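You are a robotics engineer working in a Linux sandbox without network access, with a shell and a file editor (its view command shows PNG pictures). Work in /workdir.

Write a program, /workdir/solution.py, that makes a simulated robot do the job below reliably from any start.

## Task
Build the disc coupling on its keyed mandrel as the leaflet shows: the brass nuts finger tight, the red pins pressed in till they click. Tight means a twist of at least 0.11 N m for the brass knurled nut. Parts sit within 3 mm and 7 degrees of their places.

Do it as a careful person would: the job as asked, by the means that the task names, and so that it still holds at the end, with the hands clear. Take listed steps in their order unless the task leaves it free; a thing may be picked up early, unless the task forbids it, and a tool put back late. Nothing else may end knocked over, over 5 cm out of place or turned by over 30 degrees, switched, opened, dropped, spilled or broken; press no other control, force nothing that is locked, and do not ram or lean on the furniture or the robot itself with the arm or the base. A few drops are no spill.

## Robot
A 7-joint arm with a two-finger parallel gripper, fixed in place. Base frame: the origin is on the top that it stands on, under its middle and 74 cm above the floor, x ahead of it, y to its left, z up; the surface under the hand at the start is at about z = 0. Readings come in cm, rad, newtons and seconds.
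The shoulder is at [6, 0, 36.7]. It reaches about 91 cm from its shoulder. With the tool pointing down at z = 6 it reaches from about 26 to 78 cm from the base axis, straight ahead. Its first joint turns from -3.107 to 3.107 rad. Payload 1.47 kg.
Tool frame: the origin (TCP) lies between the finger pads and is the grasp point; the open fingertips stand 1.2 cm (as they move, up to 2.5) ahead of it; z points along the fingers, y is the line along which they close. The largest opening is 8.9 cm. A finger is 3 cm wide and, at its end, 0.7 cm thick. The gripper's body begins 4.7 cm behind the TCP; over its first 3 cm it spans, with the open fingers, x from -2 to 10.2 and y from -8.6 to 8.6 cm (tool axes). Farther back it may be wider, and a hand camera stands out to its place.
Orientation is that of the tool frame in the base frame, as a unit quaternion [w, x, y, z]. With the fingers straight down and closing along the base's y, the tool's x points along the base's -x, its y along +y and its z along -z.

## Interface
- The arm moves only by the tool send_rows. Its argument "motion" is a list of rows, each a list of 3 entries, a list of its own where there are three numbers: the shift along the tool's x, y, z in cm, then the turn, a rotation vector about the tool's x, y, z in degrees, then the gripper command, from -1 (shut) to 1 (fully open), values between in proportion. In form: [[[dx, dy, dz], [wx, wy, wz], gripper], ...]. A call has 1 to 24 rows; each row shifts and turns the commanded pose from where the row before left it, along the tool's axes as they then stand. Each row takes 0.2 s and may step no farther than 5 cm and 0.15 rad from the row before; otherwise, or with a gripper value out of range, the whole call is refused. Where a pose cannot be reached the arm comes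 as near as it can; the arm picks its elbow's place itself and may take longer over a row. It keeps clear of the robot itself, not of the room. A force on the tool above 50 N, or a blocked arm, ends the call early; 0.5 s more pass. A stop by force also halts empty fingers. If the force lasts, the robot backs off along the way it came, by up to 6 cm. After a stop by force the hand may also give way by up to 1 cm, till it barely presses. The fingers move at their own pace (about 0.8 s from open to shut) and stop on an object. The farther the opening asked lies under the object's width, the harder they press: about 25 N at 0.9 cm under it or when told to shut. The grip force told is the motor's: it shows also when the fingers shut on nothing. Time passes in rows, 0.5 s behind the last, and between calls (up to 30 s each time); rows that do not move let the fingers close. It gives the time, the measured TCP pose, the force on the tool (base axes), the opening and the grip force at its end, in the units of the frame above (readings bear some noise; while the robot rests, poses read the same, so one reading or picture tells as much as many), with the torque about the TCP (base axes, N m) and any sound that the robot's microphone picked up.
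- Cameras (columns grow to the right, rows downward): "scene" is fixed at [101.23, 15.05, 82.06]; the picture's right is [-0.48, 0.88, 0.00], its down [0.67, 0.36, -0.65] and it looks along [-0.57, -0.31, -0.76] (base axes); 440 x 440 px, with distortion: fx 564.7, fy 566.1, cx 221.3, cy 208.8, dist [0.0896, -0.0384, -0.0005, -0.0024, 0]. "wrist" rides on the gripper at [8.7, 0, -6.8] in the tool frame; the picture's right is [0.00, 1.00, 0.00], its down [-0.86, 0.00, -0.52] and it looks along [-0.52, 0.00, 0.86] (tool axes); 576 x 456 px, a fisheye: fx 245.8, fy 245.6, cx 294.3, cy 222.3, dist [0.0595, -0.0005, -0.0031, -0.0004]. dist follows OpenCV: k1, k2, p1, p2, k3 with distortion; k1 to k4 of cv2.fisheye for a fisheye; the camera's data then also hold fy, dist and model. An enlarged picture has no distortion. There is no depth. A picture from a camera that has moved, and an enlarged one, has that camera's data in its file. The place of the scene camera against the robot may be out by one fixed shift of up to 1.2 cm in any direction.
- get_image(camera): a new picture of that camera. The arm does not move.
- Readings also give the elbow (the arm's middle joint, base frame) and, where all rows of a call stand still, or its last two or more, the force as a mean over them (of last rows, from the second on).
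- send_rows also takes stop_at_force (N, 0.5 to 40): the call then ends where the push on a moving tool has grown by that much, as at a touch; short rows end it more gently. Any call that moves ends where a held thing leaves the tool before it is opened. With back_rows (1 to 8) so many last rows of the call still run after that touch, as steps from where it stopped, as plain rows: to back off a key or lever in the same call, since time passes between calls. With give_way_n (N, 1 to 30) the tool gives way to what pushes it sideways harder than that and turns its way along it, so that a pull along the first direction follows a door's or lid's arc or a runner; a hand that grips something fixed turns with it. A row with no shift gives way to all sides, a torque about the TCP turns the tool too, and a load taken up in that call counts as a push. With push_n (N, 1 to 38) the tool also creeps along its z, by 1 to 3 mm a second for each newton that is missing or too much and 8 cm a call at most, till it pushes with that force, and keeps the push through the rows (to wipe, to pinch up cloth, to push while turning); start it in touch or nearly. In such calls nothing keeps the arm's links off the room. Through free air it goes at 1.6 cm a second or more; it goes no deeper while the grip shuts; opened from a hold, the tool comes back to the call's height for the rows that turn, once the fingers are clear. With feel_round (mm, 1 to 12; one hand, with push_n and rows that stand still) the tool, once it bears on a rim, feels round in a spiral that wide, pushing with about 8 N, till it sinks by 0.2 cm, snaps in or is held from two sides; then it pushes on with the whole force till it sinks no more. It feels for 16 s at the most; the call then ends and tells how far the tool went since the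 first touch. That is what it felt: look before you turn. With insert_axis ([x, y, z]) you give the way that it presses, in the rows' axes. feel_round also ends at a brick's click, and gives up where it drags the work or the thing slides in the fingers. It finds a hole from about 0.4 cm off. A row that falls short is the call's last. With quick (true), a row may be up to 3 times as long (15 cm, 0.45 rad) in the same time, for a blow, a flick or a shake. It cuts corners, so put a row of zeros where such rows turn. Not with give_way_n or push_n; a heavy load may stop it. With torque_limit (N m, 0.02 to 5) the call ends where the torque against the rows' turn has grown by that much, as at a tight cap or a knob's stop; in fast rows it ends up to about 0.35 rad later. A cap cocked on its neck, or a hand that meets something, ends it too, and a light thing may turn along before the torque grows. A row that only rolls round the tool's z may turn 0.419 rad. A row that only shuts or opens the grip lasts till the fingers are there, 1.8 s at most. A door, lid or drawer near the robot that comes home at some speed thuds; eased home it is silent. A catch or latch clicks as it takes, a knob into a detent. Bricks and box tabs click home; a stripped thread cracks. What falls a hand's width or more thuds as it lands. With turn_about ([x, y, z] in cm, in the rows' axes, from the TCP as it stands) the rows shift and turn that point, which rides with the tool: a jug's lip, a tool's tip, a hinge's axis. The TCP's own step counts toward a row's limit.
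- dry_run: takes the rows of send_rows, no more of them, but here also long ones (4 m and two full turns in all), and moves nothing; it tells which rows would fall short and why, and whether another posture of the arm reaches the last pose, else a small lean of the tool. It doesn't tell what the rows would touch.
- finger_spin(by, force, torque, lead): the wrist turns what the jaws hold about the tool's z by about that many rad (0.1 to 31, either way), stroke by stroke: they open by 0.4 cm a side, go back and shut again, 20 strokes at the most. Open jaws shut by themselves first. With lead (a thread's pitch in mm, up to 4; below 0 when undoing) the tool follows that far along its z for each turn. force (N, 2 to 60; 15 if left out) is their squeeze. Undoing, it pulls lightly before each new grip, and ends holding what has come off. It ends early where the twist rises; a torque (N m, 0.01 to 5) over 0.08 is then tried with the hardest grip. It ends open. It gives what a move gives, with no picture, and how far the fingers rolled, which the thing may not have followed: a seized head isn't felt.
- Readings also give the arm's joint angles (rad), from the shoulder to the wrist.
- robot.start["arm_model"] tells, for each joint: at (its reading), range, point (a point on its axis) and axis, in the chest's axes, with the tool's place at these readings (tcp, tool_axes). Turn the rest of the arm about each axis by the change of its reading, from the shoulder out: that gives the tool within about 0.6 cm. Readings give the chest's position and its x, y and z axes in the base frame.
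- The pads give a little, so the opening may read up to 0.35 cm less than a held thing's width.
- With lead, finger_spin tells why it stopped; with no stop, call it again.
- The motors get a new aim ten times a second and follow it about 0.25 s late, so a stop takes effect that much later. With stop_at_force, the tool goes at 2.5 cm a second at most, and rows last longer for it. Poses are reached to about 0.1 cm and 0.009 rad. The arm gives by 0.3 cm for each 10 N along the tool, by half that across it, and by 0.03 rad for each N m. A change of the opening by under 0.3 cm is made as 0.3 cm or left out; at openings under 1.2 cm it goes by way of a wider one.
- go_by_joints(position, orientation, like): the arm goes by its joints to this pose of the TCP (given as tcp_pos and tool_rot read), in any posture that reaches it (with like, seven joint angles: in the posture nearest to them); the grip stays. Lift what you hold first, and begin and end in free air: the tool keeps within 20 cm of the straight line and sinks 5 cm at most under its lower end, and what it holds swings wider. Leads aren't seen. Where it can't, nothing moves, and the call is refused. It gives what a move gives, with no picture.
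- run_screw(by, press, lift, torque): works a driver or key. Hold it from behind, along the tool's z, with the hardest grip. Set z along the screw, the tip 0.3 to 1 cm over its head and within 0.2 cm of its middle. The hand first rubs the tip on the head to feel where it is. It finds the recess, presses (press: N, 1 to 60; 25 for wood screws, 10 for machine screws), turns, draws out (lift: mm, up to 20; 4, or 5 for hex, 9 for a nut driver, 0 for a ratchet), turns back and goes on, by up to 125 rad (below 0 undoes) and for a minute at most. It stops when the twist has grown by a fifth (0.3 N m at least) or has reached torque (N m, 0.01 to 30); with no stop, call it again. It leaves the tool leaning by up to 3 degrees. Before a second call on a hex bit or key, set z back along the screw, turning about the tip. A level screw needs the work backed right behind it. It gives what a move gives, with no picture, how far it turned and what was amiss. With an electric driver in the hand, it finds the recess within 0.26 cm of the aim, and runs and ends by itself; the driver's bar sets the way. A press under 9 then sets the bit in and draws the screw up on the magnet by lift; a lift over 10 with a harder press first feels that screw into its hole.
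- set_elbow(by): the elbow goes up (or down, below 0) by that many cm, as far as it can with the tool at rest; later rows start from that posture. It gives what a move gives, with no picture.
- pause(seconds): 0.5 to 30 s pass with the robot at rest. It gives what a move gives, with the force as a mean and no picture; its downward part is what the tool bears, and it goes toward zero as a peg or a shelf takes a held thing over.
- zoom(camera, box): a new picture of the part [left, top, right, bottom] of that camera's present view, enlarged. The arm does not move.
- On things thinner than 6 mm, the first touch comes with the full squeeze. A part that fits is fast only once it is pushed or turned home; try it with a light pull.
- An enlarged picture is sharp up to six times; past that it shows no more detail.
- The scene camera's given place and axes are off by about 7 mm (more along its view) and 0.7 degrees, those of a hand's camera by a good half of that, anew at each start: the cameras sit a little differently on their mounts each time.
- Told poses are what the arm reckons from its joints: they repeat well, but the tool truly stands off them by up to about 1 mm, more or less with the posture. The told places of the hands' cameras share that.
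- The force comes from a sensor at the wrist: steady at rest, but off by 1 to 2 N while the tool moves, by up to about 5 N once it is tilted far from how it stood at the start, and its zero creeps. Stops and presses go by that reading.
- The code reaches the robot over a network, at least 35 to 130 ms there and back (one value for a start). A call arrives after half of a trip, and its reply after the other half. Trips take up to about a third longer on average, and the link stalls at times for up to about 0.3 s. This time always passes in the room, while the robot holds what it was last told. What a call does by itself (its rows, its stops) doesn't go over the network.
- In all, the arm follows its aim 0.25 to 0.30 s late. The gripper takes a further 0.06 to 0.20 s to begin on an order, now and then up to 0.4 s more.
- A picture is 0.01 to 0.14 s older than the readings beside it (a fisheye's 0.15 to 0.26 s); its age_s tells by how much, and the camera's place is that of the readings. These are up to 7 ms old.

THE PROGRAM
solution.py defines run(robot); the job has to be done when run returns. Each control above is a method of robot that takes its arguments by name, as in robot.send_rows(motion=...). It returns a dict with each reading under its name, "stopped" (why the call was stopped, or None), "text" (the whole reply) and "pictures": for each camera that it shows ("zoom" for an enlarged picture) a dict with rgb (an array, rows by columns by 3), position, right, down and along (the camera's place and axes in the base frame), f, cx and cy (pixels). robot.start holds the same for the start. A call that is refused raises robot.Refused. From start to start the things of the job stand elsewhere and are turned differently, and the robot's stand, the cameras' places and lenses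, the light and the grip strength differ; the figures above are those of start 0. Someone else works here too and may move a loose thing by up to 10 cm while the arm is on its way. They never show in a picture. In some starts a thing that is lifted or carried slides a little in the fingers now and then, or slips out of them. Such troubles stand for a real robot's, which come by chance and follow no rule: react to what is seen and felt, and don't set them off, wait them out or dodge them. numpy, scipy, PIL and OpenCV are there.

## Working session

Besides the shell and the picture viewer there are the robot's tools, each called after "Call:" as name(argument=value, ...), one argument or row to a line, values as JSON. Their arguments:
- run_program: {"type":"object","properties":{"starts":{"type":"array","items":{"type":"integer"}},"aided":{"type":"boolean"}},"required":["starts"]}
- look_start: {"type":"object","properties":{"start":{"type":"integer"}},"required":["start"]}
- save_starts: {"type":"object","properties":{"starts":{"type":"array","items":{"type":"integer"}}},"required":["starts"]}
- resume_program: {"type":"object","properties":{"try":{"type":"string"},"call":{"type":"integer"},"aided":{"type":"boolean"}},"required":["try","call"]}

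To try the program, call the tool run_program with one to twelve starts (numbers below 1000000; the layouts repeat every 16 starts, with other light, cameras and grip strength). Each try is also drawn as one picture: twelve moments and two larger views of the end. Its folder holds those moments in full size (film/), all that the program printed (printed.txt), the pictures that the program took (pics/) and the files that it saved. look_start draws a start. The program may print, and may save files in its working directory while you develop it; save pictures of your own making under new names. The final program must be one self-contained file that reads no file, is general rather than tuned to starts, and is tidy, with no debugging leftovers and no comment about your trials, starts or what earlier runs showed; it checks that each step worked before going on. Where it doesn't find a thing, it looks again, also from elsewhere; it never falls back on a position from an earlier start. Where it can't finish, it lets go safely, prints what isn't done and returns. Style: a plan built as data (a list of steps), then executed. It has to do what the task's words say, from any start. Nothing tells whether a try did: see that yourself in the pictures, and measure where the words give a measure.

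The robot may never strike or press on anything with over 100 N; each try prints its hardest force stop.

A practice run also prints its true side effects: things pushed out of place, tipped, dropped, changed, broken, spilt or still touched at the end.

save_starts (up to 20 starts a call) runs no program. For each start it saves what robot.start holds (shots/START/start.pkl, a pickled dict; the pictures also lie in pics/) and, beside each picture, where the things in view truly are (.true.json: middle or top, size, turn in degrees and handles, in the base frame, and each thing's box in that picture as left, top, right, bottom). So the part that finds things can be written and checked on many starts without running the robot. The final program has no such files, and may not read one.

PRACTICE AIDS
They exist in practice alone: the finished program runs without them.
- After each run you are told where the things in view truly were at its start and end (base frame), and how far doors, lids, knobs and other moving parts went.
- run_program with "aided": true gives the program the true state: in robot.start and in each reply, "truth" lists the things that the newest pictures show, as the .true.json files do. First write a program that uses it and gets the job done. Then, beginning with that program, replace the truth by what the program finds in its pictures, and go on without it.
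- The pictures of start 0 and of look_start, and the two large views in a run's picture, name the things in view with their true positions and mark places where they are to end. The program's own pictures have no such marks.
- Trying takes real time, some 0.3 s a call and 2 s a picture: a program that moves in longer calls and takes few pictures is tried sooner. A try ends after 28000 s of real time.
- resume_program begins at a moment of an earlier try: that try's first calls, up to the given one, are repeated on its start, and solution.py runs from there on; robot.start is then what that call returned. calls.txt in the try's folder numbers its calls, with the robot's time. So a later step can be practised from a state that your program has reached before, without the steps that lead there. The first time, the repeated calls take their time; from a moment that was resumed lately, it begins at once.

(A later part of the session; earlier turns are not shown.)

Call:
run_program(
  starts=[2008,2009,2010,2011,2012,2013,2014,2015],
)

```text
start 2008: the program ran to its end; ended at 2186 s after 979 calls; force stops 0; side effects: none; picture: runs/032_start2008/film.png
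truly, at the start (base frame, cm): studded hub middle [57.2, -12.8, 2.5], turned 134.0 degrees; bushed flex ring middle [52.6, -40.5, 0.7], turned -123.0 degrees; drilled hub middle [27.3, -15.6, 1.4], turned 41.0 degrees; spacer bush middle [39.4, -25.9, 0.5], turned 102.0 degrees; spacer bush middle [33.1, -11.8, 0.5], turned 46.0 degrees; spacer bush middle [46.0, 3.3, 0.5], turned 179.0 degrees; brass knurled nut middle [34.9, -27.7, 0.8], turned -55.0 degrees; red drive pin middle [36.4, 2.8, 0.7], turned -100.0 degrees; brass knurled nut middle [52.3, -24.8, 0.8], turned 179.0 degrees; red drive pin middle [40.8, -13.0, 1.2], turned -141.0 degrees; brass knurled nut middle [40.9, -1.2, 0.8], turned -150.0 degrees; red drive pin middle [20.4, -7.3, 0.7], turned 107.0 degrees; leaflet middle [24.6, -38.7, 13.3], turned 130.0 degrees
truly, at the end (base frame, cm): studded hub middle [43.3, -9.7, 3.5], turned 132.0 degrees; bushed flex ring middle [43.9, -9.0, 5.4], turned -108.0 degrees; drilled hub middle [44.7, -8.4, 7.5], turned 132.0 degrees; spacer bush middle [43.2, -5.2, 4.3], turned 135.0 degrees; brass knurled nut middle [47.6, -10.2, 5.9], turned -99.0 degrees; red drive pin middle [46.8, -6.5, 6.6], turned 39.0 degrees; brass knurled nut middle [43.2, -5.3, 5.9], turned 118.0 degrees; red drive pin middle [44.7, -12.7, 6.6], turned -2.0 degrees; brass knurled nut middle [41.2, -11.6, 5.9], turned -78.0 degrees; red drive pin middle [10.6, -7.3, 0.7], turned 102.0 degrees; cylinder barrel middle [66.6, -35.2, 3.2], turned 135.0 degrees; blue wiper ring middle [68.7, -45.8, 0.5], turned -45.0 degrees; front cap middle [75.2, -38.6, 1.6], turned 123.0 degrees; nut block middle [59.2, -27.8, 0.5], turned 135.0 degrees; leaflet middle [60.0, -72.2, 13.3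], turned 135.0 degrees; leaflet middle [24.6, -38.7, 13.3], turned 130.0 degrees
truly, parts that move: teal mailer left inner wall turns from 90 (shut) to 0 (open) degrees: 0 at the start, 0 to 0 on the way, 0 at the end; teal mailer left wall top turns from 90 (shut) to 0 (open) degrees: 0 at the start, 0 to 0 on the way, 0 at the end; teal mailer left front ear turns from 90 (shut) to 0 (open) degrees: -0 at the start, -0 to -0 on the way, -0 at the end
insert red pin 2: the fingers did not close on the red pin
insert red pin 3: no red pin is to be seen
insert red pin 3: no red pin is to be seen
insert red pin 3: no red pin is to be seen
insert red pin 3: no red pin is to be seen
insert red pin 3: no red pin is to be seen
insert red pin 3: no red pin is to be seen
insert red pin 3: no red pin is to be seen
insert red pin 3: no red pin is to be seen
insert red pin 3: no red pin is to be seen
Not done: insert red pin 3, press red pin 3, centre the coupling on the key

start 2009: the program ran to its end; ended at 1336 s after 566 calls; force stops 0; side effects: none; picture: runs/032_start2009/film.png
truly, at the start (base frame, cm): studded hub middle [65.4, -7.9, 2.5], turned 74.0 degrees; bushed flex ring middle [45.3, -27.9, 0.7], turned -145.0 degrees; drilled hub middle [33.4, 1.0, 1.4], turned 134.0 degrees; spacer bush middle [33.0, 10.0, 0.5], turned 42.0 degrees; spacer bush middle [40.3, 6.5, 0.5], turned 95.0 degrees; spacer bush middle [25.4, -6.2, 0.5], turned -31.0 degrees; brass knurled nut middle [38.6, -21.6, 0.8], turned -152.0 degrees; red drive pin middle [32.4, -17.4, 0.7], turned 81.0 degrees; brass knurled nut middle [56.5, -46.0, 0.8], turned -6.0 degrees; red drive pin middle [47.4, -7.1, 0.7], turned -105.0 degrees; brass knurled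 nut middle [53.5, -6.3, 0.8], turned 122.0 degrees; red drive pin middle [21.0, 15.9, 0.7], turned -118.0 degrees; leaflet middle [17.0, -40.3, 13.3], turned 139.0 degrees; nut block middle [55.7, -31.3, 0.5], turned 135.0 degrees; cylinder barrel middle [63.1, -38.7, 3.2], turned 135.0 degrees; pin block middle [21.7, 2.6, 1.2], turned 135.0 degrees
truly, at the end (base frame, cm): studded hub middle [39.8, -13.2, 3.5], turned 135.0 degrees; bushed flex ring middle [40.5, -12.6, 5.4], turned -105.0 degrees; drilled hub middle [41.1, -11.9, 7.5], turned 135.0 degrees; spacer bush middle [44.1, -13.5, 4.3], turned 13.0 degrees; brass knurled nut middle [39.5, -8.9, 5.9], turned -125.0 degrees; red drive pin middle [36.8, -11.6, 6.6], turned -140.0 degrees; brass knurled nut middle [44.1, -13.5, 5.9], turned 54.0 degrees; red drive pin middle [43.2, -9.9, 6.6], turned 19.0 degrees; brass knurled nut middle [37.8, -15.3, 5.9], turned 149.0 degrees; red drive pin middle [41.5, -16.3, 6.6], turned -46.0 degrees; pin block middle [21.7, 2.6, 1.2], turned 135.0 degrees; nut block middle [55.7, -31.3, 0.5], turned 135.0 degrees; leaflet middle [17.0, -40.3, 13.3], turned 139.0 degrees; cylinder barrel middle [63.1, -38.7, 3.2], turned 135.0 degrees
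fit the studded hub: the studded hub sits askew in the fingers

start 2010: the program ran to its end; ended at 1271 s after 576 calls; force stops 0; side effects: none; picture: runs/032_start2010/film.png
truly, at the start (base frame, cm): studded hub middle [52.9, 1.1, 2.5], turned -161.0 degrees; bushed flex ring middle [48.9, -23.8, 0.7], turned 153.0 degrees; drilled hub middle [34.4, -3.8, 1.4], turned 151.0 degrees; spacer bush middle [44.0, -31.3, 0.5], turned -82.0 degrees; spacer bush middle [50.0, -12.6, 0.5], turned -22.0 degrees; spacer bush middle [31.1, -12.7, 0.5], turned 16.0 degrees; brass knurled nut middle [43.3, -18.0, 0.8], turned 36.0 degrees; red drive pin middle [20.9, -6.9, 0.7], turned -119.0 degrees; brass knurled nut middle [36.6, -15.0, 0.8], turned 76.0 degrees; red drive pin middle [35.5, -26.5, 0.7], turned 81.0 degrees; brass knurled nut middle [70.9, -31.0, 0.8], turned 104.0 degrees; red drive pin middle [23.7, -20.4, 0.7], turned -29.0 degrees; nut block middle [59.2, -27.8, 0.5], turned 135.0 degrees; pin block middle [25.2, 6.2, 1.2], turned 135.0 degrees; leaflet middle [20.6, -37.2, 13.3], turned 130.0 degrees; cylinder barrel middle [66.6, -35.2, 3.2], turned 135.0 degrees
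truly, at the end (base frame, cm): studded hub middle [43.3, -9.7, 3.5], turned 134.0 degrees; bushed flex ring middle [44.0, -9.1, 5.4], turned 134.0 degrees; drilled hub middle [44.6, -8.4, 7.5], turned 134.0 degrees; spacer bush middle [43.0, -5.4, 4.3], turned -82.0 degrees; spacer bush middle [47.6, -10.1, 4.3], turned 31.0 degrees; brass knurled nut middle [47.6, -10.1, 5.9], turned -54.0 degrees; red drive pin middle [44.9, -12.8, 6.6], turned -35.0 degrees; brass knurled nut middle [43.0, -5.4, 5.9], turned 3.0 degrees; red drive pin middle [46.7, -6.4, 6.6], turned -19.0 degrees; brass knurled nut middle [41.3, -11.7, 5.9], turned 28.0 degrees; red drive pin middle [40.3, -8.1, 6.6], turned 109.0 degrees; pin block middle [25.2, 6.2, 1.2], turned 135.0 degrees; nut block middle [59.2, -27.8, 0.5], turned 135.0 degrees; leaflet middle [20.6, -37.2, 13.3], turned 130.0 degrees; cylinder barrel middle [66.6, -35.2, 3.2], turned 135.0 degrees

start 2011: the program ran to its end; ended at 1326 s after 583 calls; force stops 0; side effects: none; picture: runs/032_start2011/film.png
truly, at the start (base frame, cm): studded hub middle [51.6, -23.3, 2.5], turned -141.0 degrees; bushed flex ring middle [55.5, -51.8, 0.7], turned -52.0 degrees; drilled hub middle [23.1, -23.0, 1.4], turned 125.0 degrees; spacer bush middle [28.2, -29.8, 0.5], turned -6.0 degrees; spacer bush middle [12.6, -15.6, 0.5], turned 164.0 degrees; spacer bush middle [40.7, -30.1, 0.5], turned -40.0 degrees; brass knurled nut middle [32.1, -25.6, 0.8], turned 159.0 degrees; red drive pin middle [36.9, -36.8, 0.7], turned -136.0 degrees; brass knurled nut middle [53.1, -14.2, 0.8], turned -152.0 degrees; red drive pin middle [33.1, -11.1, 0.7], turned -78.0 degrees; brass knurled nut middle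 [45.7, -40.3, 0.8], turned -121.0 degrees; red drive pin middle [18.1, 2.5, 0.7], turned -16.0 degrees; pin block middle [21.7, -4.4, 1.2], turned 135.0 degrees; nut block middle [55.7, -38.4, 0.5], turned 135.0 degrees
truly, at the end (base frame, cm): studded hub middle [39.8, -20.3, 3.5], turned 135.0 degrees; bushed flex ring middle [40.5, -19.6, 5.4], turned -105.0 degrees; drilled hub middle [41.1, -19.0, 7.5], turned 135.0 degrees; spacer bush middle [44.2, -20.7, 4.3], turned 24.0 degrees; brass knurled nut middle [39.5, -16.0, 5.9], turned 69.0 degrees; red drive pin middle [41.5, -23.3, 6.6], turned -51.0 degrees; brass knurled nut middle [44.1, -20.6, 5.9], turned -168.0 degrees; red drive pin middle [43.2, -17.0, 6.6], turned 17.0 degrees; brass knurled nut middle [37.8, -22.3, 5.9], turned -62.0 degrees; red drive pin middle [36.8, -18.7, 6.6], turned -163.0 degrees; pin block middle [21.7, -4.4, 1.2], turned 135.0 degrees; nut block middle [55.7, -38.4, 0.5], turned 135.0 degrees; leaflet middle [22.5, -50.2, 13.3], turned 130.0 degrees; cylinder barrel middle [63.1, -45.8, 3.2], turned 135.0 degrees
truly, parts that move: teal mailer left inner wall turns from 90 (shut) to 0 (open) degrees: 0 at the start, 0 to 0 on the way, 0 at the end; teal mailer left wall top turns from 90 (shut) to 0 (open) degrees: 0 at the start, 0 to 0 on the way, 0 at the end

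start 2012: the program ran to its end; ended at 1238 s after 535 calls; force stops 0; side effects: none; picture: runs/032_start2012/film.png
truly, at the start (base frame, cm): studded hub middle [54.3, 13.6, 2.5], turned -115.0 degrees; bushed flex ring middle [57.4, -1.7, 0.7], turned -43.0 degrees; drilled hub middle [30.1, 17.5, 1.4], turned 172.0 degrees; spacer bush middle [24.8, -1.0, 0.5], turned -110.0 degrees; spacer bush middle [31.2, -1.1, 0.5], turned 50.0 degrees; spacer bush middle [26.1, 8.8, 0.5], turned -42.0 degrees; brass knurled nut middle [46.1, 5.6, 0.8], turned 77.0 degrees; red drive pin middle [18.4, 23.2, 0.7], turned -148.0 degrees; brass knurled nut middle [56.6, 30.2, 0.8], turned -104.0 degrees; red drive pin middle [27.2, -6.6, 0.7], turned -159.0 degrees; brass knurled nut middle [36.4, 4.9, 0.8], turned -160.0 degrees; red drive pin middle [39.8, 24.8, 0.7], turned 58.0 degrees; nut block middle [66.5, 12.2, 0.5], turned -180.0 degrees; cylinder barrel middle [77.0, 12.2, 3.2], turned -180.0 degrees; pin block middle [18.5, 12.2, 1.2], turned 180.0 degrees
truly, at the end (base frame, cm): studded hub middle [42.5, 13.7, 3.5], turned 180.0 degrees; bushed flex ring middle [42.5, 14.7, 5.4], turned -60.0 degrees; drilled hub middle [42.5, 15.6, 7.5], turned 180.0 degrees; spacer bush middle [45.8, 16.6, 4.3], turned -60.0 degrees; brass knurled nut middle [39.2, 16.6, 5.9], turned 62.0 degrees; red drive pin middle [45.8, 12.8, 6.6], turned -8.0 degrees; brass knurled nut middle [42.5, 10.9, 5.9], turned -73.0 degrees; red drive pin middle [42.5, 18.5, 6.6], turned 91.0 degrees; brass knurled nut middle [45.8, 16.6, 5.9], turned -156.0 degrees; red drive pin middle [39.2, 12.8, 6.6], turned 176.0 degrees; pin block middle [18.5, 12.2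, 1.2], turned 180.0 degrees; nut block middle [66.5, 12.2, 0.5], turned -180.0 degrees; leaflet middle [50.2, -21.7, 13.3], turned -175.0 degrees; cylinder barrel middle [77.0, 12.2, 3.2], turned -180.0 degrees

start 2013: the program ran to its end; ended at 1190 s after 617 calls; force stops 0; side effects: none; picture: runs/032_start2013/film.png
truly, at the start (base frame, cm): studded hub middle [43.3, -30.5, 2.5], turned 70.0 degrees; bushed flex ring middle [48.9, -12.6, 0.7], turned 66.0 degrees; drilled hub middle [31.1, -10.0, 1.4], turned 124.0 degrees; spacer bush middle [31.7, -29.0, 0.5], turned 77.0 degrees; spacer bush middle [27.9, -18.9, 0.5], turned -105.0 degrees; spacer bush middle [22.9, -17.6, 0.5], turned -84.0 degrees; brass knurled nut middle [33.9, -34.6, 0.8], turned 6.0 degrees; red drive pin middle [14.7, -20.6, 0.7], turned 97.0 degrees; brass knurled nut middle [61.2, -22.6, 0.8], turned -110.0 degrees; red drive pin middle [23.5, -27.4, 0.7], turned -60.0 degrees; brass knurled nut middle [47.5, -51.4, 0.8], turned 22.0 degrees; red drive pin middle [32.5, -18.0, 0.7], turned 160.0 degrees; leaflet middle [17.8, -42.0, 13.3], turned 135.0 degrees; nut block middle [52.1, -41.9, 0.5], turned 135.0 degrees; pin block middle [18.2, -8.0, 1.2], turned 135.0 degrees
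truly, at the end (base frame, cm): studded hub middle [36.2, -23.9, 3.5], turned 135.0 degrees; bushed flex ring middle [42.7, -17.1, 0.7], turned -168.0 degrees; drilled hub middle [31.1, -10.0, 1.4], turned 124.0 degrees; spacer bush middle [40.6, -24.2, 4.3], turned 3.0 degrees; spacer bush middle [34.2, -25.9, 4.3], turned -46.0 degrees; spacer bush middle [36.0, -19.6, 4.3], turned -81.0 degrees; brass knurled nut middle [33.9, -34.6, 0.8], turned 6.0 degrees; red drive pin middle [14.7, -20.6, 0.7], turned 97.0 degrees; brass knurled nut middle [61.2, -22.6, 0.8], turned -110.0 degrees; red drive pin middle [23.5, -27.4, 0.7], turned -60.0 degrees; brass knurled nut middle [47.5, -51.4, 0.8], turned 22.0 degrees; red drive pin middle [54.5, -24.2, 0.7], turned -124.0 degrees; cylinder barrel middle [59.5, -49.4, 3.2], turned 135.0 degrees; blue wiper ring middle [61.7, -60.0, 0.5], turned -45.0 degrees; front cap middle [68.1, -52.8, 1.6], turned 123.0 degrees; nut block middle [52.1, -41.9, 0.5], turned 135.0 degrees
fit the flex ring: the arm was stopped on its way: the held thing left the tool; the commanded pose is now the measured one
fit the flex ring: the arm was stopped on its way: the held thing left the tool; the commanded pose is now the measured one
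fit the flex ring: no flex ring is to be seen
fit the flex ring: no flex ring is to be seen
fit the flex ring: no flex ring is to be seen
fit the flex ring: no flex ring is to be seen
fit the flex ring: no flex ring is to be seen
fit the flex ring: no flex ring is to be seen
fit the flex ring: no flex ring is to be seen
Not done: fit the flex ring, start brass nut 1, tighten brass nut 1, start brass nut 2, tighten brass nut 2, start brass nut 3, tighten brass nut 3, fit the drilled hub, insert red pin 1, press red pin 1, insert red pin 2, press red pin 2, insert red pin 3, press red pin 3, centre the coupling on the key

start 2014: the program ran to its end; ended at 1453 s after 657 calls; force stops 0; side effects: none; picture: runs/032_start2014/film.png
truly, at the start (base frame, cm): studded hub middle [31.9, -40.0, 2.5], turned -159.0 degrees; bushed flex ring middle [46.8, -55.9, 0.7], turned 57.0 degrees; drilled hub middle [29.7, -17.5, 1.4], turned 125.0 degrees; spacer bush middle [51.5, -33.7, 0.5], turned 171.0 degrees; spacer bush middle [45.8, -43.3, 0.5], turned -26.0 degrees; spacer bush middle [17.9, -29.9, 0.5], turned 142.0 degrees; brass knurled nut middle [47.9, -37.9, 0.8], turned -150.0 degrees; red drive pin middle [33.0, -28.6, 0.7], turned 32.0 degrees; brass knurled nut middle [44.9, -36.0, 0.8], turned 147.0 degrees; red drive pin middle [47.1, -30.9, 0.7], turned -129.0 degrees; brass knurled nut middle [46.2, -19.6, 0.8], turned 45.0 degrees; red drive pin middle [44.4, -23.5, 1.2], turned 37.0 degrees; pin block middle [21.7, -11.5, 1.2], turned 135.0 degrees
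truly, at the end (base frame, cm): studded hub middle [39.8, -27.4, 3.5], turned 135.0 degrees; bushed flex ring middle [40.5, -26.7, 5.4], turned 135.0 degrees; drilled hub middle [41.1, -26.0, 7.5], turned 135.0 degrees; spacer bush middle [44.1, -27.8, 4.3], turned 171.0 degrees; brass knurled nut middle [44.1, -27.7, 5.9], turned -164.0 degrees; red drive pin middle [41.4, -30.4, 6.6], turned -57.0 degrees; brass knurled nut middle [37.7, -29.4, 5.9], turned 77.0 degrees; red drive pin middle [36.8, -25.7, 6.6], turned -167.0 degrees; brass knurled nut middle [39.5, -23.0, 5.9], turned -43.0 degrees; red drive pin middle [43.2, -24.0, 6.6], turned 25.0 degrees; pin block middle [21.7, -11.5, 1.2], turned 135.0 degrees; nut block middle [55.7, -45.4, 0.5], turned 135.0 degrees; leaflet middle [11.5, -46.0, 13.3], turned 138.0 degrees; cylinder barrel middle [63.1, -52.9, 3.2], turned 135.0 degrees
make room round the mandrel: the fingers did not close on the red pin
fit spacer bush 1: the fingers did not close on the spacer bush

start 2015: the program ran to its end; ended at 1412 s after 608 calls; force stops 0; side effects: none; picture: runs/032_start2015/film.png
truly, at the start (base frame, cm): studded hub middle [16.6, -34.7, 2.5], turned -165.0 degrees; bushed flex ring middle [34.2, -38.0, 0.7], turned 81.0 degrees; drilled hub middle [10.0, -56.1, 1.4], turned 2.0 degrees; spacer bush middle [22.2, -64.2, 0.5], turned -101.0 degrees; spacer bush middle [27.8, -59.3, 0.5], turned 56.0 degrees; spacer bush middle [25.8, -47.7, 0.5], turned -12.0 degrees; brass knurled nut middle [25.6, -40.0, 0.8], turned 15.0 degrees; red drive pin middle [38.0, -65.3, 0.7], turned 93.0 degrees; brass knurled nut middle [9.8, -23.6, 0.8], turned 157.0 degrees; red drive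 pin middle [29.8, -48.2, 0.7], turned 126.0 degrees; brass knurled nut middle [1.9, -27.5, 0.8], turned -130.0 degrees; red drive pin middle [18.8, -52.8, 1.3], turned -96.0 degrees; nut block middle [22.8, -23.5, 0.5], turned -90.0 degrees; cylinder barrel middle [22.8, -13.0, 3.2], turned -90.0 degrees; leaflet middle [55.9, -46.7, 13.3], turned -85.0 degrees; blue wiper ring middle [28.8, -4.0, 0.5], turned 90.0 degrees
truly, at the end (base frame, cm): studded hub middle [21.3, -47.5, 3.5], turned -90.0 degrees; bushed flex ring middle [20.4, -47.5, 5.4], turned 30.0 degrees; drilled hub middle [19.4, -47.5, 7.5], turned -90.0 degrees; spacer bush middle [18.5, -50.8, 4.3], turned -117.0 degrees; spacer bush middle [24.2, -47.5, 4.3], turned 4.0 degrees; brass knurled nut middle [24.2, -47.5, 5.9], turned 61.0 degrees; red drive pin middle [22.3, -50.8, 6.6], turned -107.0 degrees; brass knurled nut middle [18.5, -44.2, 5.9], turned 156.0 degrees; red drive pin middle [22.3, -44.2, 6.6], turned 62.0 degrees; brass knurled nut middle [18.5, -50.8, 5.9], turned -146.0 degrees; red drive pin middle [16.6, -47.5, 6.6], turned -102.0 degrees; pin block middle [22.8, -71.5, 1.2], turned -90.0 degrees; nut block middle [22.8, -23.5, 0.5], turned -90.0 degrees; leaflet middle [55.9, -46.7, 13.3], turned -85.0 degrees; cylinder barrel middle [22.8, -13.0, 3.2], turned -90.0 degrees
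```

View /workdir/runs/032_start2013/film.png

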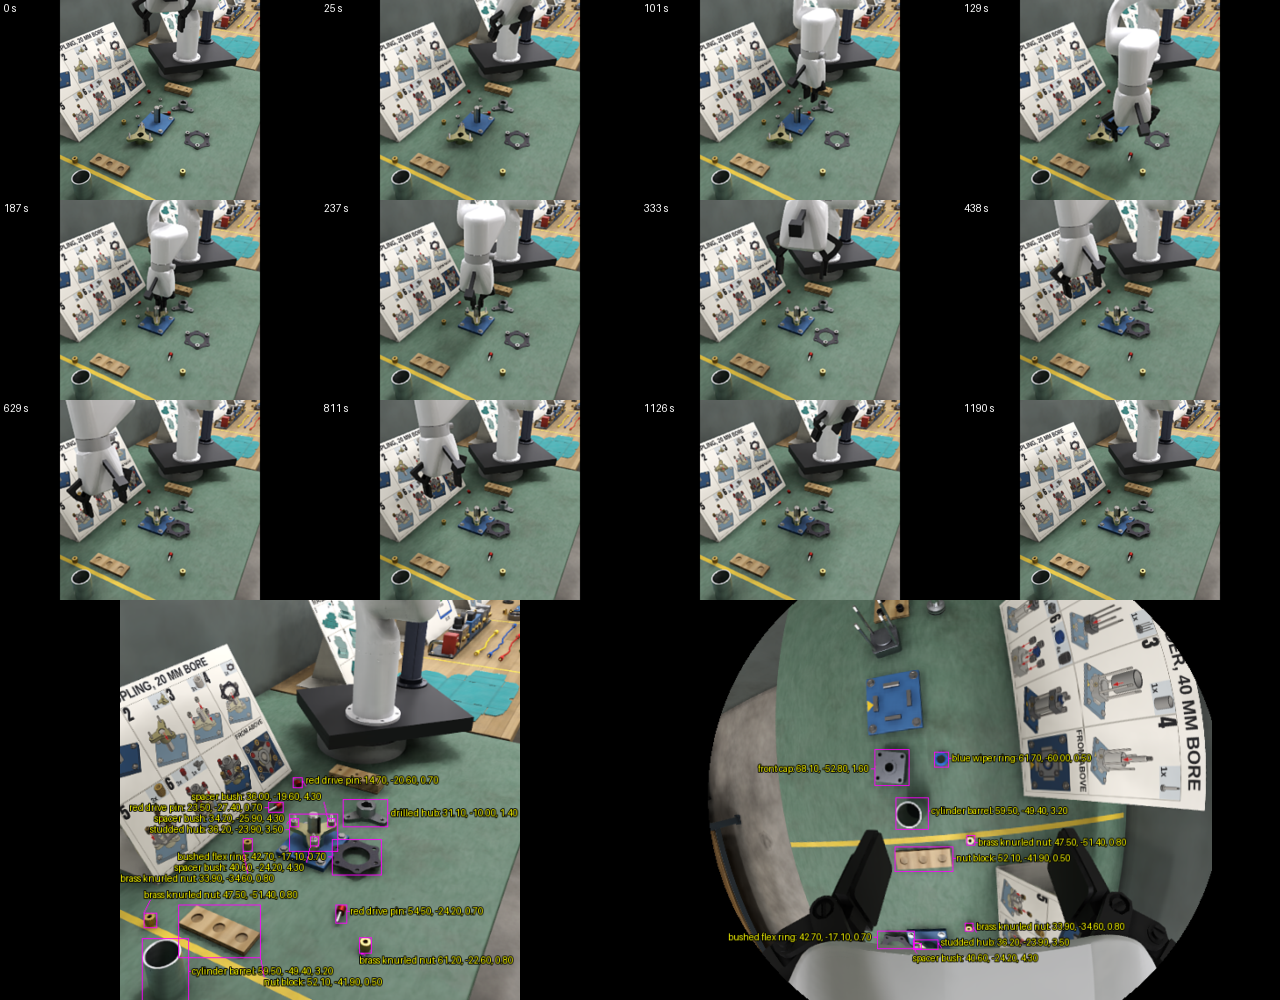

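View /workdir/runs/032_start2008/film.png

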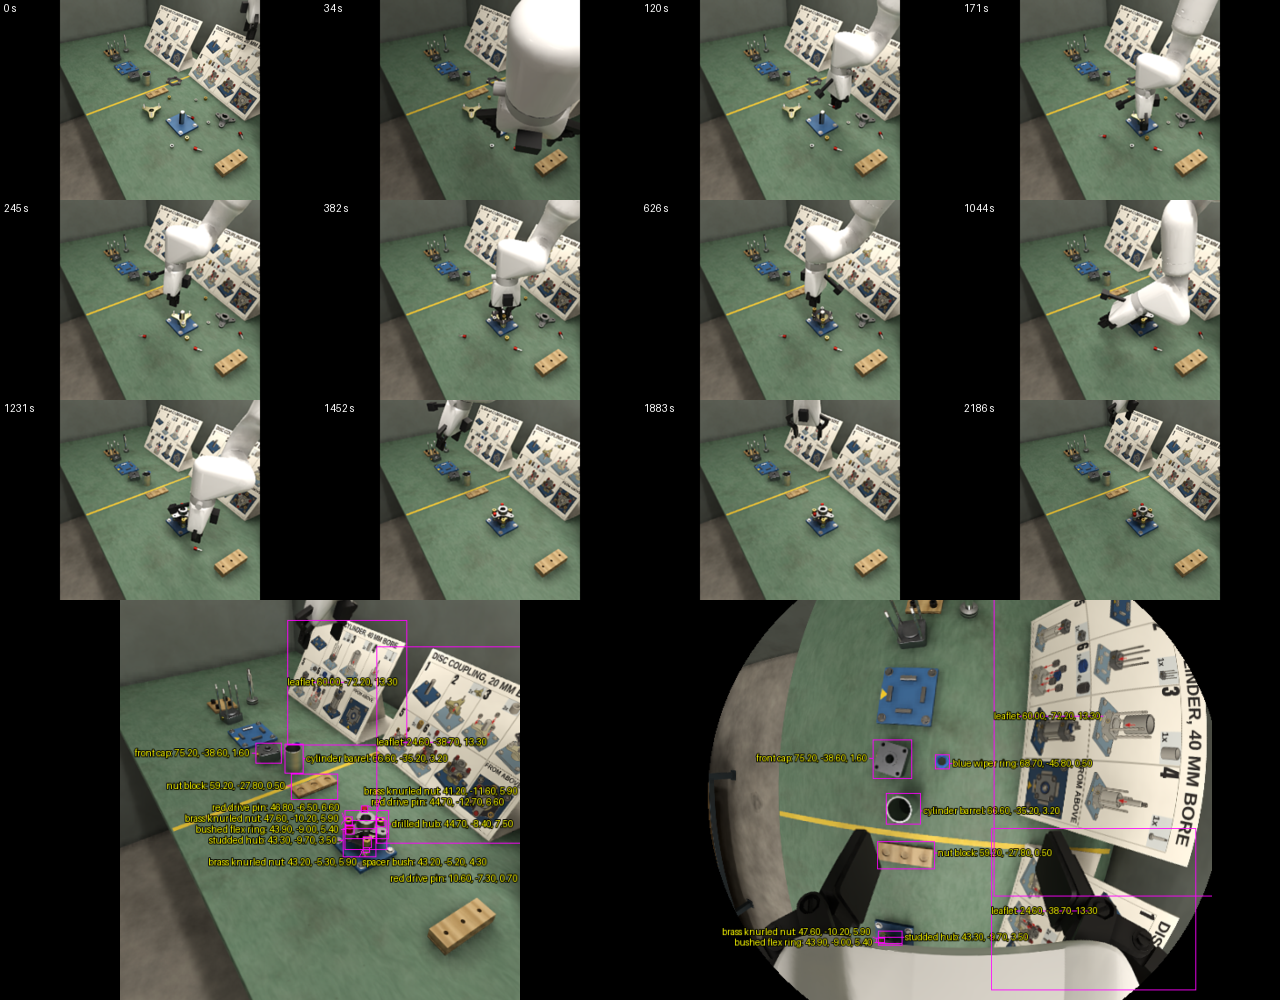

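```bash
cd /workdir; ls src dev; wc -l src/*; ls runs/032_start2013 runs/032_start2013/pics | head -30; ls runs/032_start2013/pics | wc -l
```

```text
dev:
bench0.pkl
bench1.pkl
bench10.pkl
bench11.pkl
bench12.pkl
bench13.pkl
bench14.pkl
bench15.pkl
bench2.pkl
bench3.pkl
bench4.pkl
bench5.pkl
bench6.pkl
bench7.pkl
bench8.pkl
bench9.pkl
cal.pkl
core.py
e1.py
e2.py
e3.py
e4.py
ed.py
fm.py
harness.py
k1.py
k10.py
k11.py
k12.py
k13.py
k14.py
k15.py
k16.py
k17.py
k18.py
k19.py
k2.py
k20.py
k21.py
k22.py
k23.py
k24.py
k25.py
k26.py
k27.py
k28.py
k29.py
k3.py
k30.py
k31.py
k32.py
k33.py
k34.py
k35.py
k36.py
k37.py
k38.py
k39.py
k4.py
k40.py
k41.py
k42.py
k43.py
k44.py
k45.py
k46.py
k47.py
k48.py
k49.py
k5.py
k50.py
k51.py
k52.py
k53.py
k54.py
k6.py
k7.py
k8.py
k9.py
kin0.py
lg.py
lib0.py
load.py
m1.py
m2.py
meas.py
mk.sh
mock.py
prof
replay.py
src_v1
strip.py
t1.py
t10.py
t11.py
t12.py
t13.py
t14.py
t2.py
t3.py
t4.py
t5.py
t6.py
t7.py
t8.py
t9.py

src:
a_geometry.py
b_shapes.py
c_vision.py
d_arm.py
e_bench.py
f_plan.py
g_scout.py
h_builder.py
i_plan.py
    99 src/a_geometry.py
   271 src/b_shapes.py
   279 src/c_vision.py
   197 src/d_arm.py
   398 src/e_bench.py
   421 src/f_plan.py
   272 src/g_scout.py
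   439 src/h_builder.py
    45 src/i_plan.py
  2421 total
runs/032_start2013:
calls.txt
film
film.png
pics
printed.txt
solution.py

runs/032_start2013/pics:
000_scene.json
000_scene.png
000_wrist.json
000_wrist.png
003_zoom.json
003_zoom.png
007_wrist.json
007_wrist.png
008_zoom.json
008_zoom.png
012_wrist.json
012_wrist.png
013_zoom.json
013_zoom.png
016_wrist.json
016_wrist.png
017_zoom.json
017_zoom.png
021_wrist.json
021_wrist.png
022_zoom.json
446
```

```bash
cd /workdir; cat src/a_geometry.py src/b_shapes.py
```

```text
"""Builds the disc coupling on its keyed mandrel.

The hand camera surveys the bench and is calibrated on the mandrel's plate.  Each part is
then located by fitting its known outline to enlarged pictures: on the bench, in the
fingers, and again once it is in place.  Lengths are in cm, angles in rad, and a pose is a
4 x 4 matrix.
"""
import re
from collections import Counter, namedtuple
from contextlib import suppress
from functools import lru_cache
from itertools import chain, islice, permutations, product

import cv2
import numpy as np
from scipy.spatial.transform import Rotation

DEG = np.pi / 180
THIRD = 2 * np.pi / 3
UP = np.array([0.0, 0.0, 1.0])


class Setback(Exception):
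    """An action did not work out; the step may be tried again."""


# ---------------------------------------------------------------- geometry

def frame(position=(0, 0, 0), rotation=np.eye(3)):
    pose = np.eye(4)
    pose[:3, :3], pose[:3, 3] = rotation, position
    return pose


def shift(x=0.0, y=0.0, z=0.0):
    return frame((x, y, z))


def turn(x=0.0, y=0.0, z=0.0):
    return frame(rotation=Rotation.from_rotvec([x, y, z]).as_matrix())


def twist(step):
    """The pose for three shifts followed by a rotation vector."""
    return frame(step[:3], Rotation.from_rotvec(step[3:]).as_matrix())


def untwist(pose):
    return np.concatenate([pose[:3, 3], Rotation.from_matrix(pose[:3, :3]).as_rotvec()])


def inverse(pose):
    return frame(-pose[:3, 3] @ pose[:3, :3], pose[:3, :3].T)


def between(first, second, share):
    return first @ twist(share * untwist(inverse(first) @ second))


def apply(pose, points):
    return np.asarray(points, float) @ pose[:3, :3].T + pose[:3, 3]


def raised(pose, height):
    return shift(z=height) @ pose


def yaw_of(pose):
    return np.arctan2(pose[1, 0], pose[0, 0])


def levelled(pose):
    """The pose stood upright on the bench."""
    return shift(*pose[:2, 3]) @ turn(z=yaw_of(pose))


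def wrap(angle, period=2 * np.pi):
    return (angle + period / 2) % period - period / 2


def polar(radius, angle):
    return radius * np.cos(angle), radius * np.sin(angle)


def gap(first, second):
    """Horizontal distance between two poses."""
    return float(np.hypot(*(first[:2, 3] - second[:2, 3])))


def lean_between(first, second):
    """Angle between the z axes of two poses."""
    return float(np.arccos(np.clip(first[:3, 2] @ second[:3, 2], -1, 1)))


def hand_down(heading, tilt=0.0):
    """Fingers down with the camera towards `heading`; a positive tilt lifts the camera."""
    return turn(z=heading) @ turn(x=np.pi) @ turn(y=tilt)


# ---------------------------------------------------------------- shapes of things

BOLT_CIRCLE = 3.8
PLATE_TOP, MANDREL_TOP = 1.0, 7.4
HUB_HEIGHT, FLANGE, STUD_TOP = 2.8, 0.9, 4.9
BUSH_HEIGHT, NUT_HEIGHT, RING_THICKNESS, RING_HEIGHT = 1.0, 1.6, 0.3, 1.3
PIN_SHANK, PIN_LENGTH = 2.0, 3.2
STAND_TOP, COLUMN_RADIUS, COLUMN_TOP, TALLEST = 10.0, 6.5, 42.0, 27.5
BOLTS = list(product((-3.7, 3.7), (-4.1, 4.1)))
KEY_SIDE = [k * THIRD for k in range(3)]
STUD_SIDE = [np.pi + k * THIRD for k in range(3)]


def disc(radius, cx=0.0, cy=0.0):
    return lambda x, y: np.hypot(x - cx, y - cy) - radius


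def slab(x0, x1, y0, y1):
    return lambda x, y: np.maximum(np.maximum(x0 - x, x - x1), np.maximum(y0 - y, y - y1))


def arm_half_width(x):
    return 1.0 + 0.124 * (BOLT_CIRCLE - x)


def spider(first_arm):
    """Signed distance to a hub's three-armed flange."""
    def distance(x, y):
        radius = np.hypot(x, y)
        along, across = polar(radius, wrap(np.arctan2(y, x) - first_arm, THIRD))
        arm = np.where(along < BOLT_CIRCLE, abs(across) - arm_half_width(along),
                       np.hypot(along - BOLT_CIRCLE, across) - 0.98)
        return np.minimum(arm, radius - 1.9)
    return distance


def ring_radius(angle):
    return np.interp(abs(wrap(angle, np.pi / 3)) / DEG, [0, 3, 6, 9, 12, 15, 18, 21, 24, 30],
                     [4.7, 4.67, 4.57, 4.42, 4.23, 4.1, 4.01, 3.93, 3.89, 3.88])


def ring_blank(x, y):
    radius = np.hypot(x, y)
    return np.maximum(radius - ring_radius(np.arctan2(y, x)), 2.4 - radius)


def curve(points):
    """Edge samples (point and tangent) midway between successive points."""
    points = np.asarray(points, float)
    steps = np.diff(points, axis=0)
    return np.hstack([points[:-1] + steps / 2, steps / np.linalg.norm(steps, axis=1)[:, None]])


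def line(start, end, count):
    return curve(np.linspace(start, end, count + 1))


def arc(radius, z, count, centre=(0, 0), start=0.0, end=2 * np.pi):
    angle = start + (end - start) * (np.arange(count) + 0.5) / count
    x, y = polar(radius, angle)
    return np.column_stack([x + centre[0], y + centre[1], np.full(count, z),
                            -np.sin(angle), np.cos(angle), np.zeros(count)])


def moved(pose, edges):
    return np.hstack([apply(pose, edges[:, :3]), edges[:, 3:] @ pose[:3, :3].T])


def spider_edges(arms, z):
    one = np.vstack([arc(0.98, z, 12, (BOLT_CIRCLE, 0), -1.35, 1.35)]
                    + [line((1.7, side * arm_half_width(1.7), z), (BOLT_CIRCLE, side, z), 9)
                       for side in (-1, 1)])
    return np.vstack([moved(turn(z=angle), one) for angle in arms])


class Shape:
    """Upright prisms (outline, bottom, top) with the edges that pictures show of them.

    `rims` are fixed edges; `barrels` (x, y, radius, bottom, top) are cylinders whose
    outline depends on where the camera is.
    """

    def __init__(self, solids, rims=(), barrels=(), extent=5.3):
        self.solids, self.barrels, self.extent = solids, barrels, extent
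        self.rims = np.vstack(rims) if len(rims) else np.zeros((0, 6))
        self._skin = None

    def plus(self, rims, barrels):
        return Shape(self.solids, [self.rims, *rims], [*self.barrels, *barrels], self.extent)

    def edges(self, eye):
        found = [self.rims]
        for x, y, radius, bottom, top in self.barrels:
            towards = np.arctan2(eye[1] - y, eye[0] - x)
            spread = np.arccos(min(1.0, radius / max(np.hypot(eye[0] - x, eye[1] - y), 1e-6)))
            for side in (-1, 1):
                dx, dy = polar(radius, towards + side * spread)
                found.append(line((x + dx, y + dy, bottom), (x + dx, y + dy, top),
                                  int(np.clip(7 * (top - bottom), 4, 14))))
        return np.vstack(found)

    def hides(self, points, eye, margin):
        """Which points the shape, grown by `margin`, hides from the eye (all in its frame)."""
        rays = eye - points
        rise = np.where(abs(rays[:, 2]) < 1e-6, 1e-6, rays[:, 2])
        hidden = np.zeros(len(points), bool)
        for outline, bottom, top in self.solids:
            ends = np.array([bottom - margin - points[:, 2], top + margin - points[:, 2]]) / rise
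            near, far = np.clip(np.sort(ends, axis=0), 0, 1)
            along = near[:, None] + (far - near)[:, None] * np.linspace(0, 1, 24) ** 1.6
            distance = outline(points[:, :1] + along * rays[:, :1],
                               points[:, 1:2] + along * rays[:, 1:2])
            hidden |= (far > near) & (distance.min(axis=1) < margin)
        return hidden

    def covers(self, point, margin):
        """Whether a point lies over or under the shape, grown by `margin`."""
        return any(outline(point[0], point[1]) < margin for outline, _, _ in self.solids)

    @property
    def skin(self):
        """Points that cover the surface."""
        if self._skin is None:
            x, y = np.meshgrid(*[np.arange(-self.extent, self.extent, 0.14)] * 2)
            points = []
            for outline, bottom, top in self.solids:
                distance = outline(x, y)
                for z in np.linspace(bottom, top, int((top - bottom) / 0.14) + 2):
                    keep = (distance < 0.06) & ((distance > -0.1) | (z in (bottom, top)))
                    points.append(np.column_stack([x[keep], y[keep], np.full(keep.sum(), z)]))
            self._skin = np.vstack(points)
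        return self._skin


def make_mandrel():
    corners = [(4.8, -5.2), (4.8, 5.2), (-4.8, 5.2), (-4.8, -5.2)]
    sides = [line((*corners[k - 1], PLATE_TOP), (*corners[k], PLATE_TOP), 30)[1:-1]
             for k in range(4)]
    return Shape(
        [(slab(-4.8, 4.8, -5.2, 5.2), 0, PLATE_TOP), (disc(1.0), PLATE_TOP, MANDREL_TOP - 0.27),
         (disc(0.8), PLATE_TOP, MANDREL_TOP),
         (slab(0, 1.3, -0.3, 0.3), PLATE_TOP, MANDREL_TOP - 0.3)]
        + [(disc(0.62, *bolt), PLATE_TOP, PLATE_TOP + 0.7) for bolt in BOLTS],
        sides + [arc(0.88, PLATE_TOP + 0.13, 20, bolt) for bolt in BOLTS]
        + [arc(0.8, MANDREL_TOP, 32), arc(1.0, MANDREL_TOP - 0.27, 32)])


def make_studded_hub():
    studs = [polar(BOLT_CIRCLE, angle) for angle in STUD_SIDE]
    return Shape(
        [(disc(1.9), 0, HUB_HEIGHT), (spider(np.pi), HUB_HEIGHT - FLANGE, HUB_HEIGHT)]
        + [(disc(0.3, *stud), HUB_HEIGHT, STUD_TOP - 0.1) for stud in studs],
        [spider_edges(STUD_SIDE, HUB_HEIGHT), arc(1.03, HUB_HEIGHT, 30, start=0.45, end=5.83)]
        + [arc(1.91, HUB_HEIGHT, 4, start=a - 0.25, end=a + 0.25) for a in KEY_SIDE]
        + [arc(0.205, STUD_TOP, 10, stud) for stud in studs],
        [(*stud, 0.3, HUB_HEIGHT + 0.3, STUD_TOP - 0.2) for stud in studs])


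def make_drilled_hub():
    return Shape(
        [(disc(1.9), 0, HUB_HEIGHT), (spider(0), 0, FLANGE)],
        [spider_edges(KEY_SIDE, FLANGE), arc(1.03, HUB_HEIGHT, 30, start=0.45, end=5.83),
         arc(1.89, HUB_HEIGHT, 48)]
        + [arc(0.33, FLANGE, 14, polar(BOLT_CIRCLE, angle)) for angle in KEY_SIDE],
        [(0, 0, 1.9, FLANGE + 0.3, HUB_HEIGHT - 0.1)])


def make_ring():
    bushes = [polar(BOLT_CIRCLE, angle) for angle in KEY_SIDE]
    angle = np.linspace(0, 2 * np.pi, 121)
    outline = curve(np.column_stack([*polar(ring_radius(angle), angle), np.zeros(121)]))
    return Shape(
        [(ring_blank, 0, RING_THICKNESS)]
        + [(disc(0.7, *bush), 0, RING_HEIGHT) for bush in bushes],
        [moved(shift(z=z), edges) for z in (0, RING_THICKNESS)
         for edges in (outline, arc(2.4, 0, 44))]
        + [arc(0.335, RING_THICKNESS, 14, polar(BOLT_CIRCLE, a)) for a in STUD_SIDE]
        + [arc(0.67, RING_HEIGHT, 24, bush) for bush in bushes]
        + [arc(0.4, RING_HEIGHT, 12, bush) for bush in bushes])


def make_spacer():
    return Shape([(disc(0.7), 0, BUSH_HEIGHT)],
                 [arc(0.672, BUSH_HEIGHT, 40), arc(0.39, BUSH_HEIGHT, 20), arc(0.695, 0.03, 28),
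                  arc(0.39, 0, 20)],
                 [(0, 0, 0.7, 0.1, BUSH_HEIGHT - 0.1)], extent=0.9)


def make_nut():
    """The knurled end is up, the plain skirt down."""
    return Shape([(disc(0.78), 0.3, NUT_HEIGHT - 0.05), (disc(0.7), 0, NUT_HEIGHT)],
                 [arc(0.735, NUT_HEIGHT, 40), arc(0.375, NUT_HEIGHT, 20), arc(0.655, 0, 28),
                  arc(0.41, 0, 24)],
                 [(0, 0, 0.78, 0.4, NUT_HEIGHT - 0.1)], extent=0.9)


def make_pin():
    """The tip is at the origin and the head is up."""
    return Shape([(disc(0.3), 0.35, PIN_SHANK), (disc(0.7), PIN_SHANK, PIN_LENGTH - 0.1),
                  (disc(0.6), PIN_SHANK, PIN_LENGTH), (disc(0.17), 0, 0.35)],
                 [arc(0.7, PIN_SHANK, 40), arc(0.7, PIN_LENGTH - 0.1, 28),
                  arc(0.6, PIN_LENGTH, 28), arc(0.17, 0, 12)],
                 [(0, 0, 0.3, 0.4, PIN_SHANK - 0.05),
                  (0, 0, 0.7, PIN_SHANK + 0.05, PIN_LENGTH - 0.15)], extent=0.8)


def make_block(height):
    corners = [(2, -5.8, height), (2, 5.8, height), (-2, 5.8, height), (-2, -5.8, height)]
    return Shape([(slab(-2, 2, -5.8, 5.8), 0, height)],
                 [line(corners[k - 1], corners[k], 36 if k % 2 else 14) for k in range(4)],
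                 extent=6.3)


SHAPES = {"nut block": make_block(1.0), "pin block": make_block(2.4),
          "mandrel": make_mandrel(), "studded hub": make_studded_hub(),
          "drilled hub": make_drilled_hub(), "flex ring": make_ring(),
          "spacer bush": make_spacer(), "brass nut": make_nut(), "red pin": make_pin()}
# The hubs with the edges of their undersides too, for when they have fallen over.
OVERTURNED = {
    "studded hub": SHAPES["studded hub"].plus(
        [spider_edges(STUD_SIDE, HUB_HEIGHT - FLANGE), arc(1.89, 0, 48), arc(1.03, 0, 30)],
        [(0, 0, 1.9, 0.1, HUB_HEIGHT - FLANGE - 0.1)]),
    "drilled hub": SHAPES["drilled hub"].plus(
        [spider_edges(KEY_SIDE, 0), arc(1.03, 0, 30),
         *(arc(0.33, 0, 14, polar(BOLT_CIRCLE, angle)) for angle in KEY_SIDE)], [])}

STAND = Shape([(slab(-16, 13.6, -13, 22), 6, STAND_TOP)], extent=22.5)
MAX_OPENING, FINGER_HALF_WIDTH = 8.9, 1.52


def tip_depth(opening):
    """How far the fingertips stand ahead of the TCP."""
    return float(np.interp(opening, [0, 1.5, 2.2, 3, 4, 5.5, 6.8, 7.5, 8.9],
                           [2.4, 2.48, 2.5, 2.47, 2.4, 2.16, 1.89, 1.71, 1.2]))


def hand_boxes(opening):
    """Boxes (x0, x1, y0, y1, z0, z1) in the tool frame: eight of the fingers, then the rest."""
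    tip, half = tip_depth(opening), opening / 2
    finger = [(FINGER_HALF_WIDTH, 0, 0.7, 4, 0), (1.05, 0.7, 1.35, 4, 0.9),
              (1.45, 0.3, 2.2, 6.5, 3.7), (1.0, 2.2, min(5.3, 8.7 - half), 9, 5.4)]
    boxes = [(-wide, wide, *sorted((side * (half + inner), side * (half + outer))),
              tip - back, tip - front)
             for wide, inner, outer, back, front in finger for side in (-1, 1)]
    return boxes + [(-2.3, 3.0, -5.1, 5.1, -9, -4.7), (-3.8, 3.8, -5, 5, -22, -9),
                    (-5.6, -3.2, -1.8, 1.8, -12, -8.3), (7.6, 11, -1.6, 1.6, -10, -6.6),
                    (3.8, 7.6, -0.6, 0.6, -12.5, -9)]


def hand_shape(opening):
    return Shape([(slab(*box[:4]), *box[4:]) for box in hand_boxes(opening)[:9]])


@lru_cache
def hand_points(opening):
    """Points on the surface of the fingers, and on that of the rest of the hand."""
    clouds = []
    for index, box in enumerate(hand_boxes(opening)):
        spacing = 0.3 if index < 4 else 1.0
        axes = [np.linspace(low, high, int((high - low) / spacing) + 2)
                for low, high in zip(box[::2], box[1::2])]
        points = np.stack(np.meshgrid(*axes), axis=-1).reshape(-1, 3)
        clouds.append(points[((points == box[::2]) | (points == box[1::2])).any(axis=1)])
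    return np.vstack(clouds[:4]), np.vstack(clouds[4:])


def hand_cloud(opening):
    fingers, rest = hand_points(round(opening, 1))
    return np.vstack([fingers[::7], rest])
```

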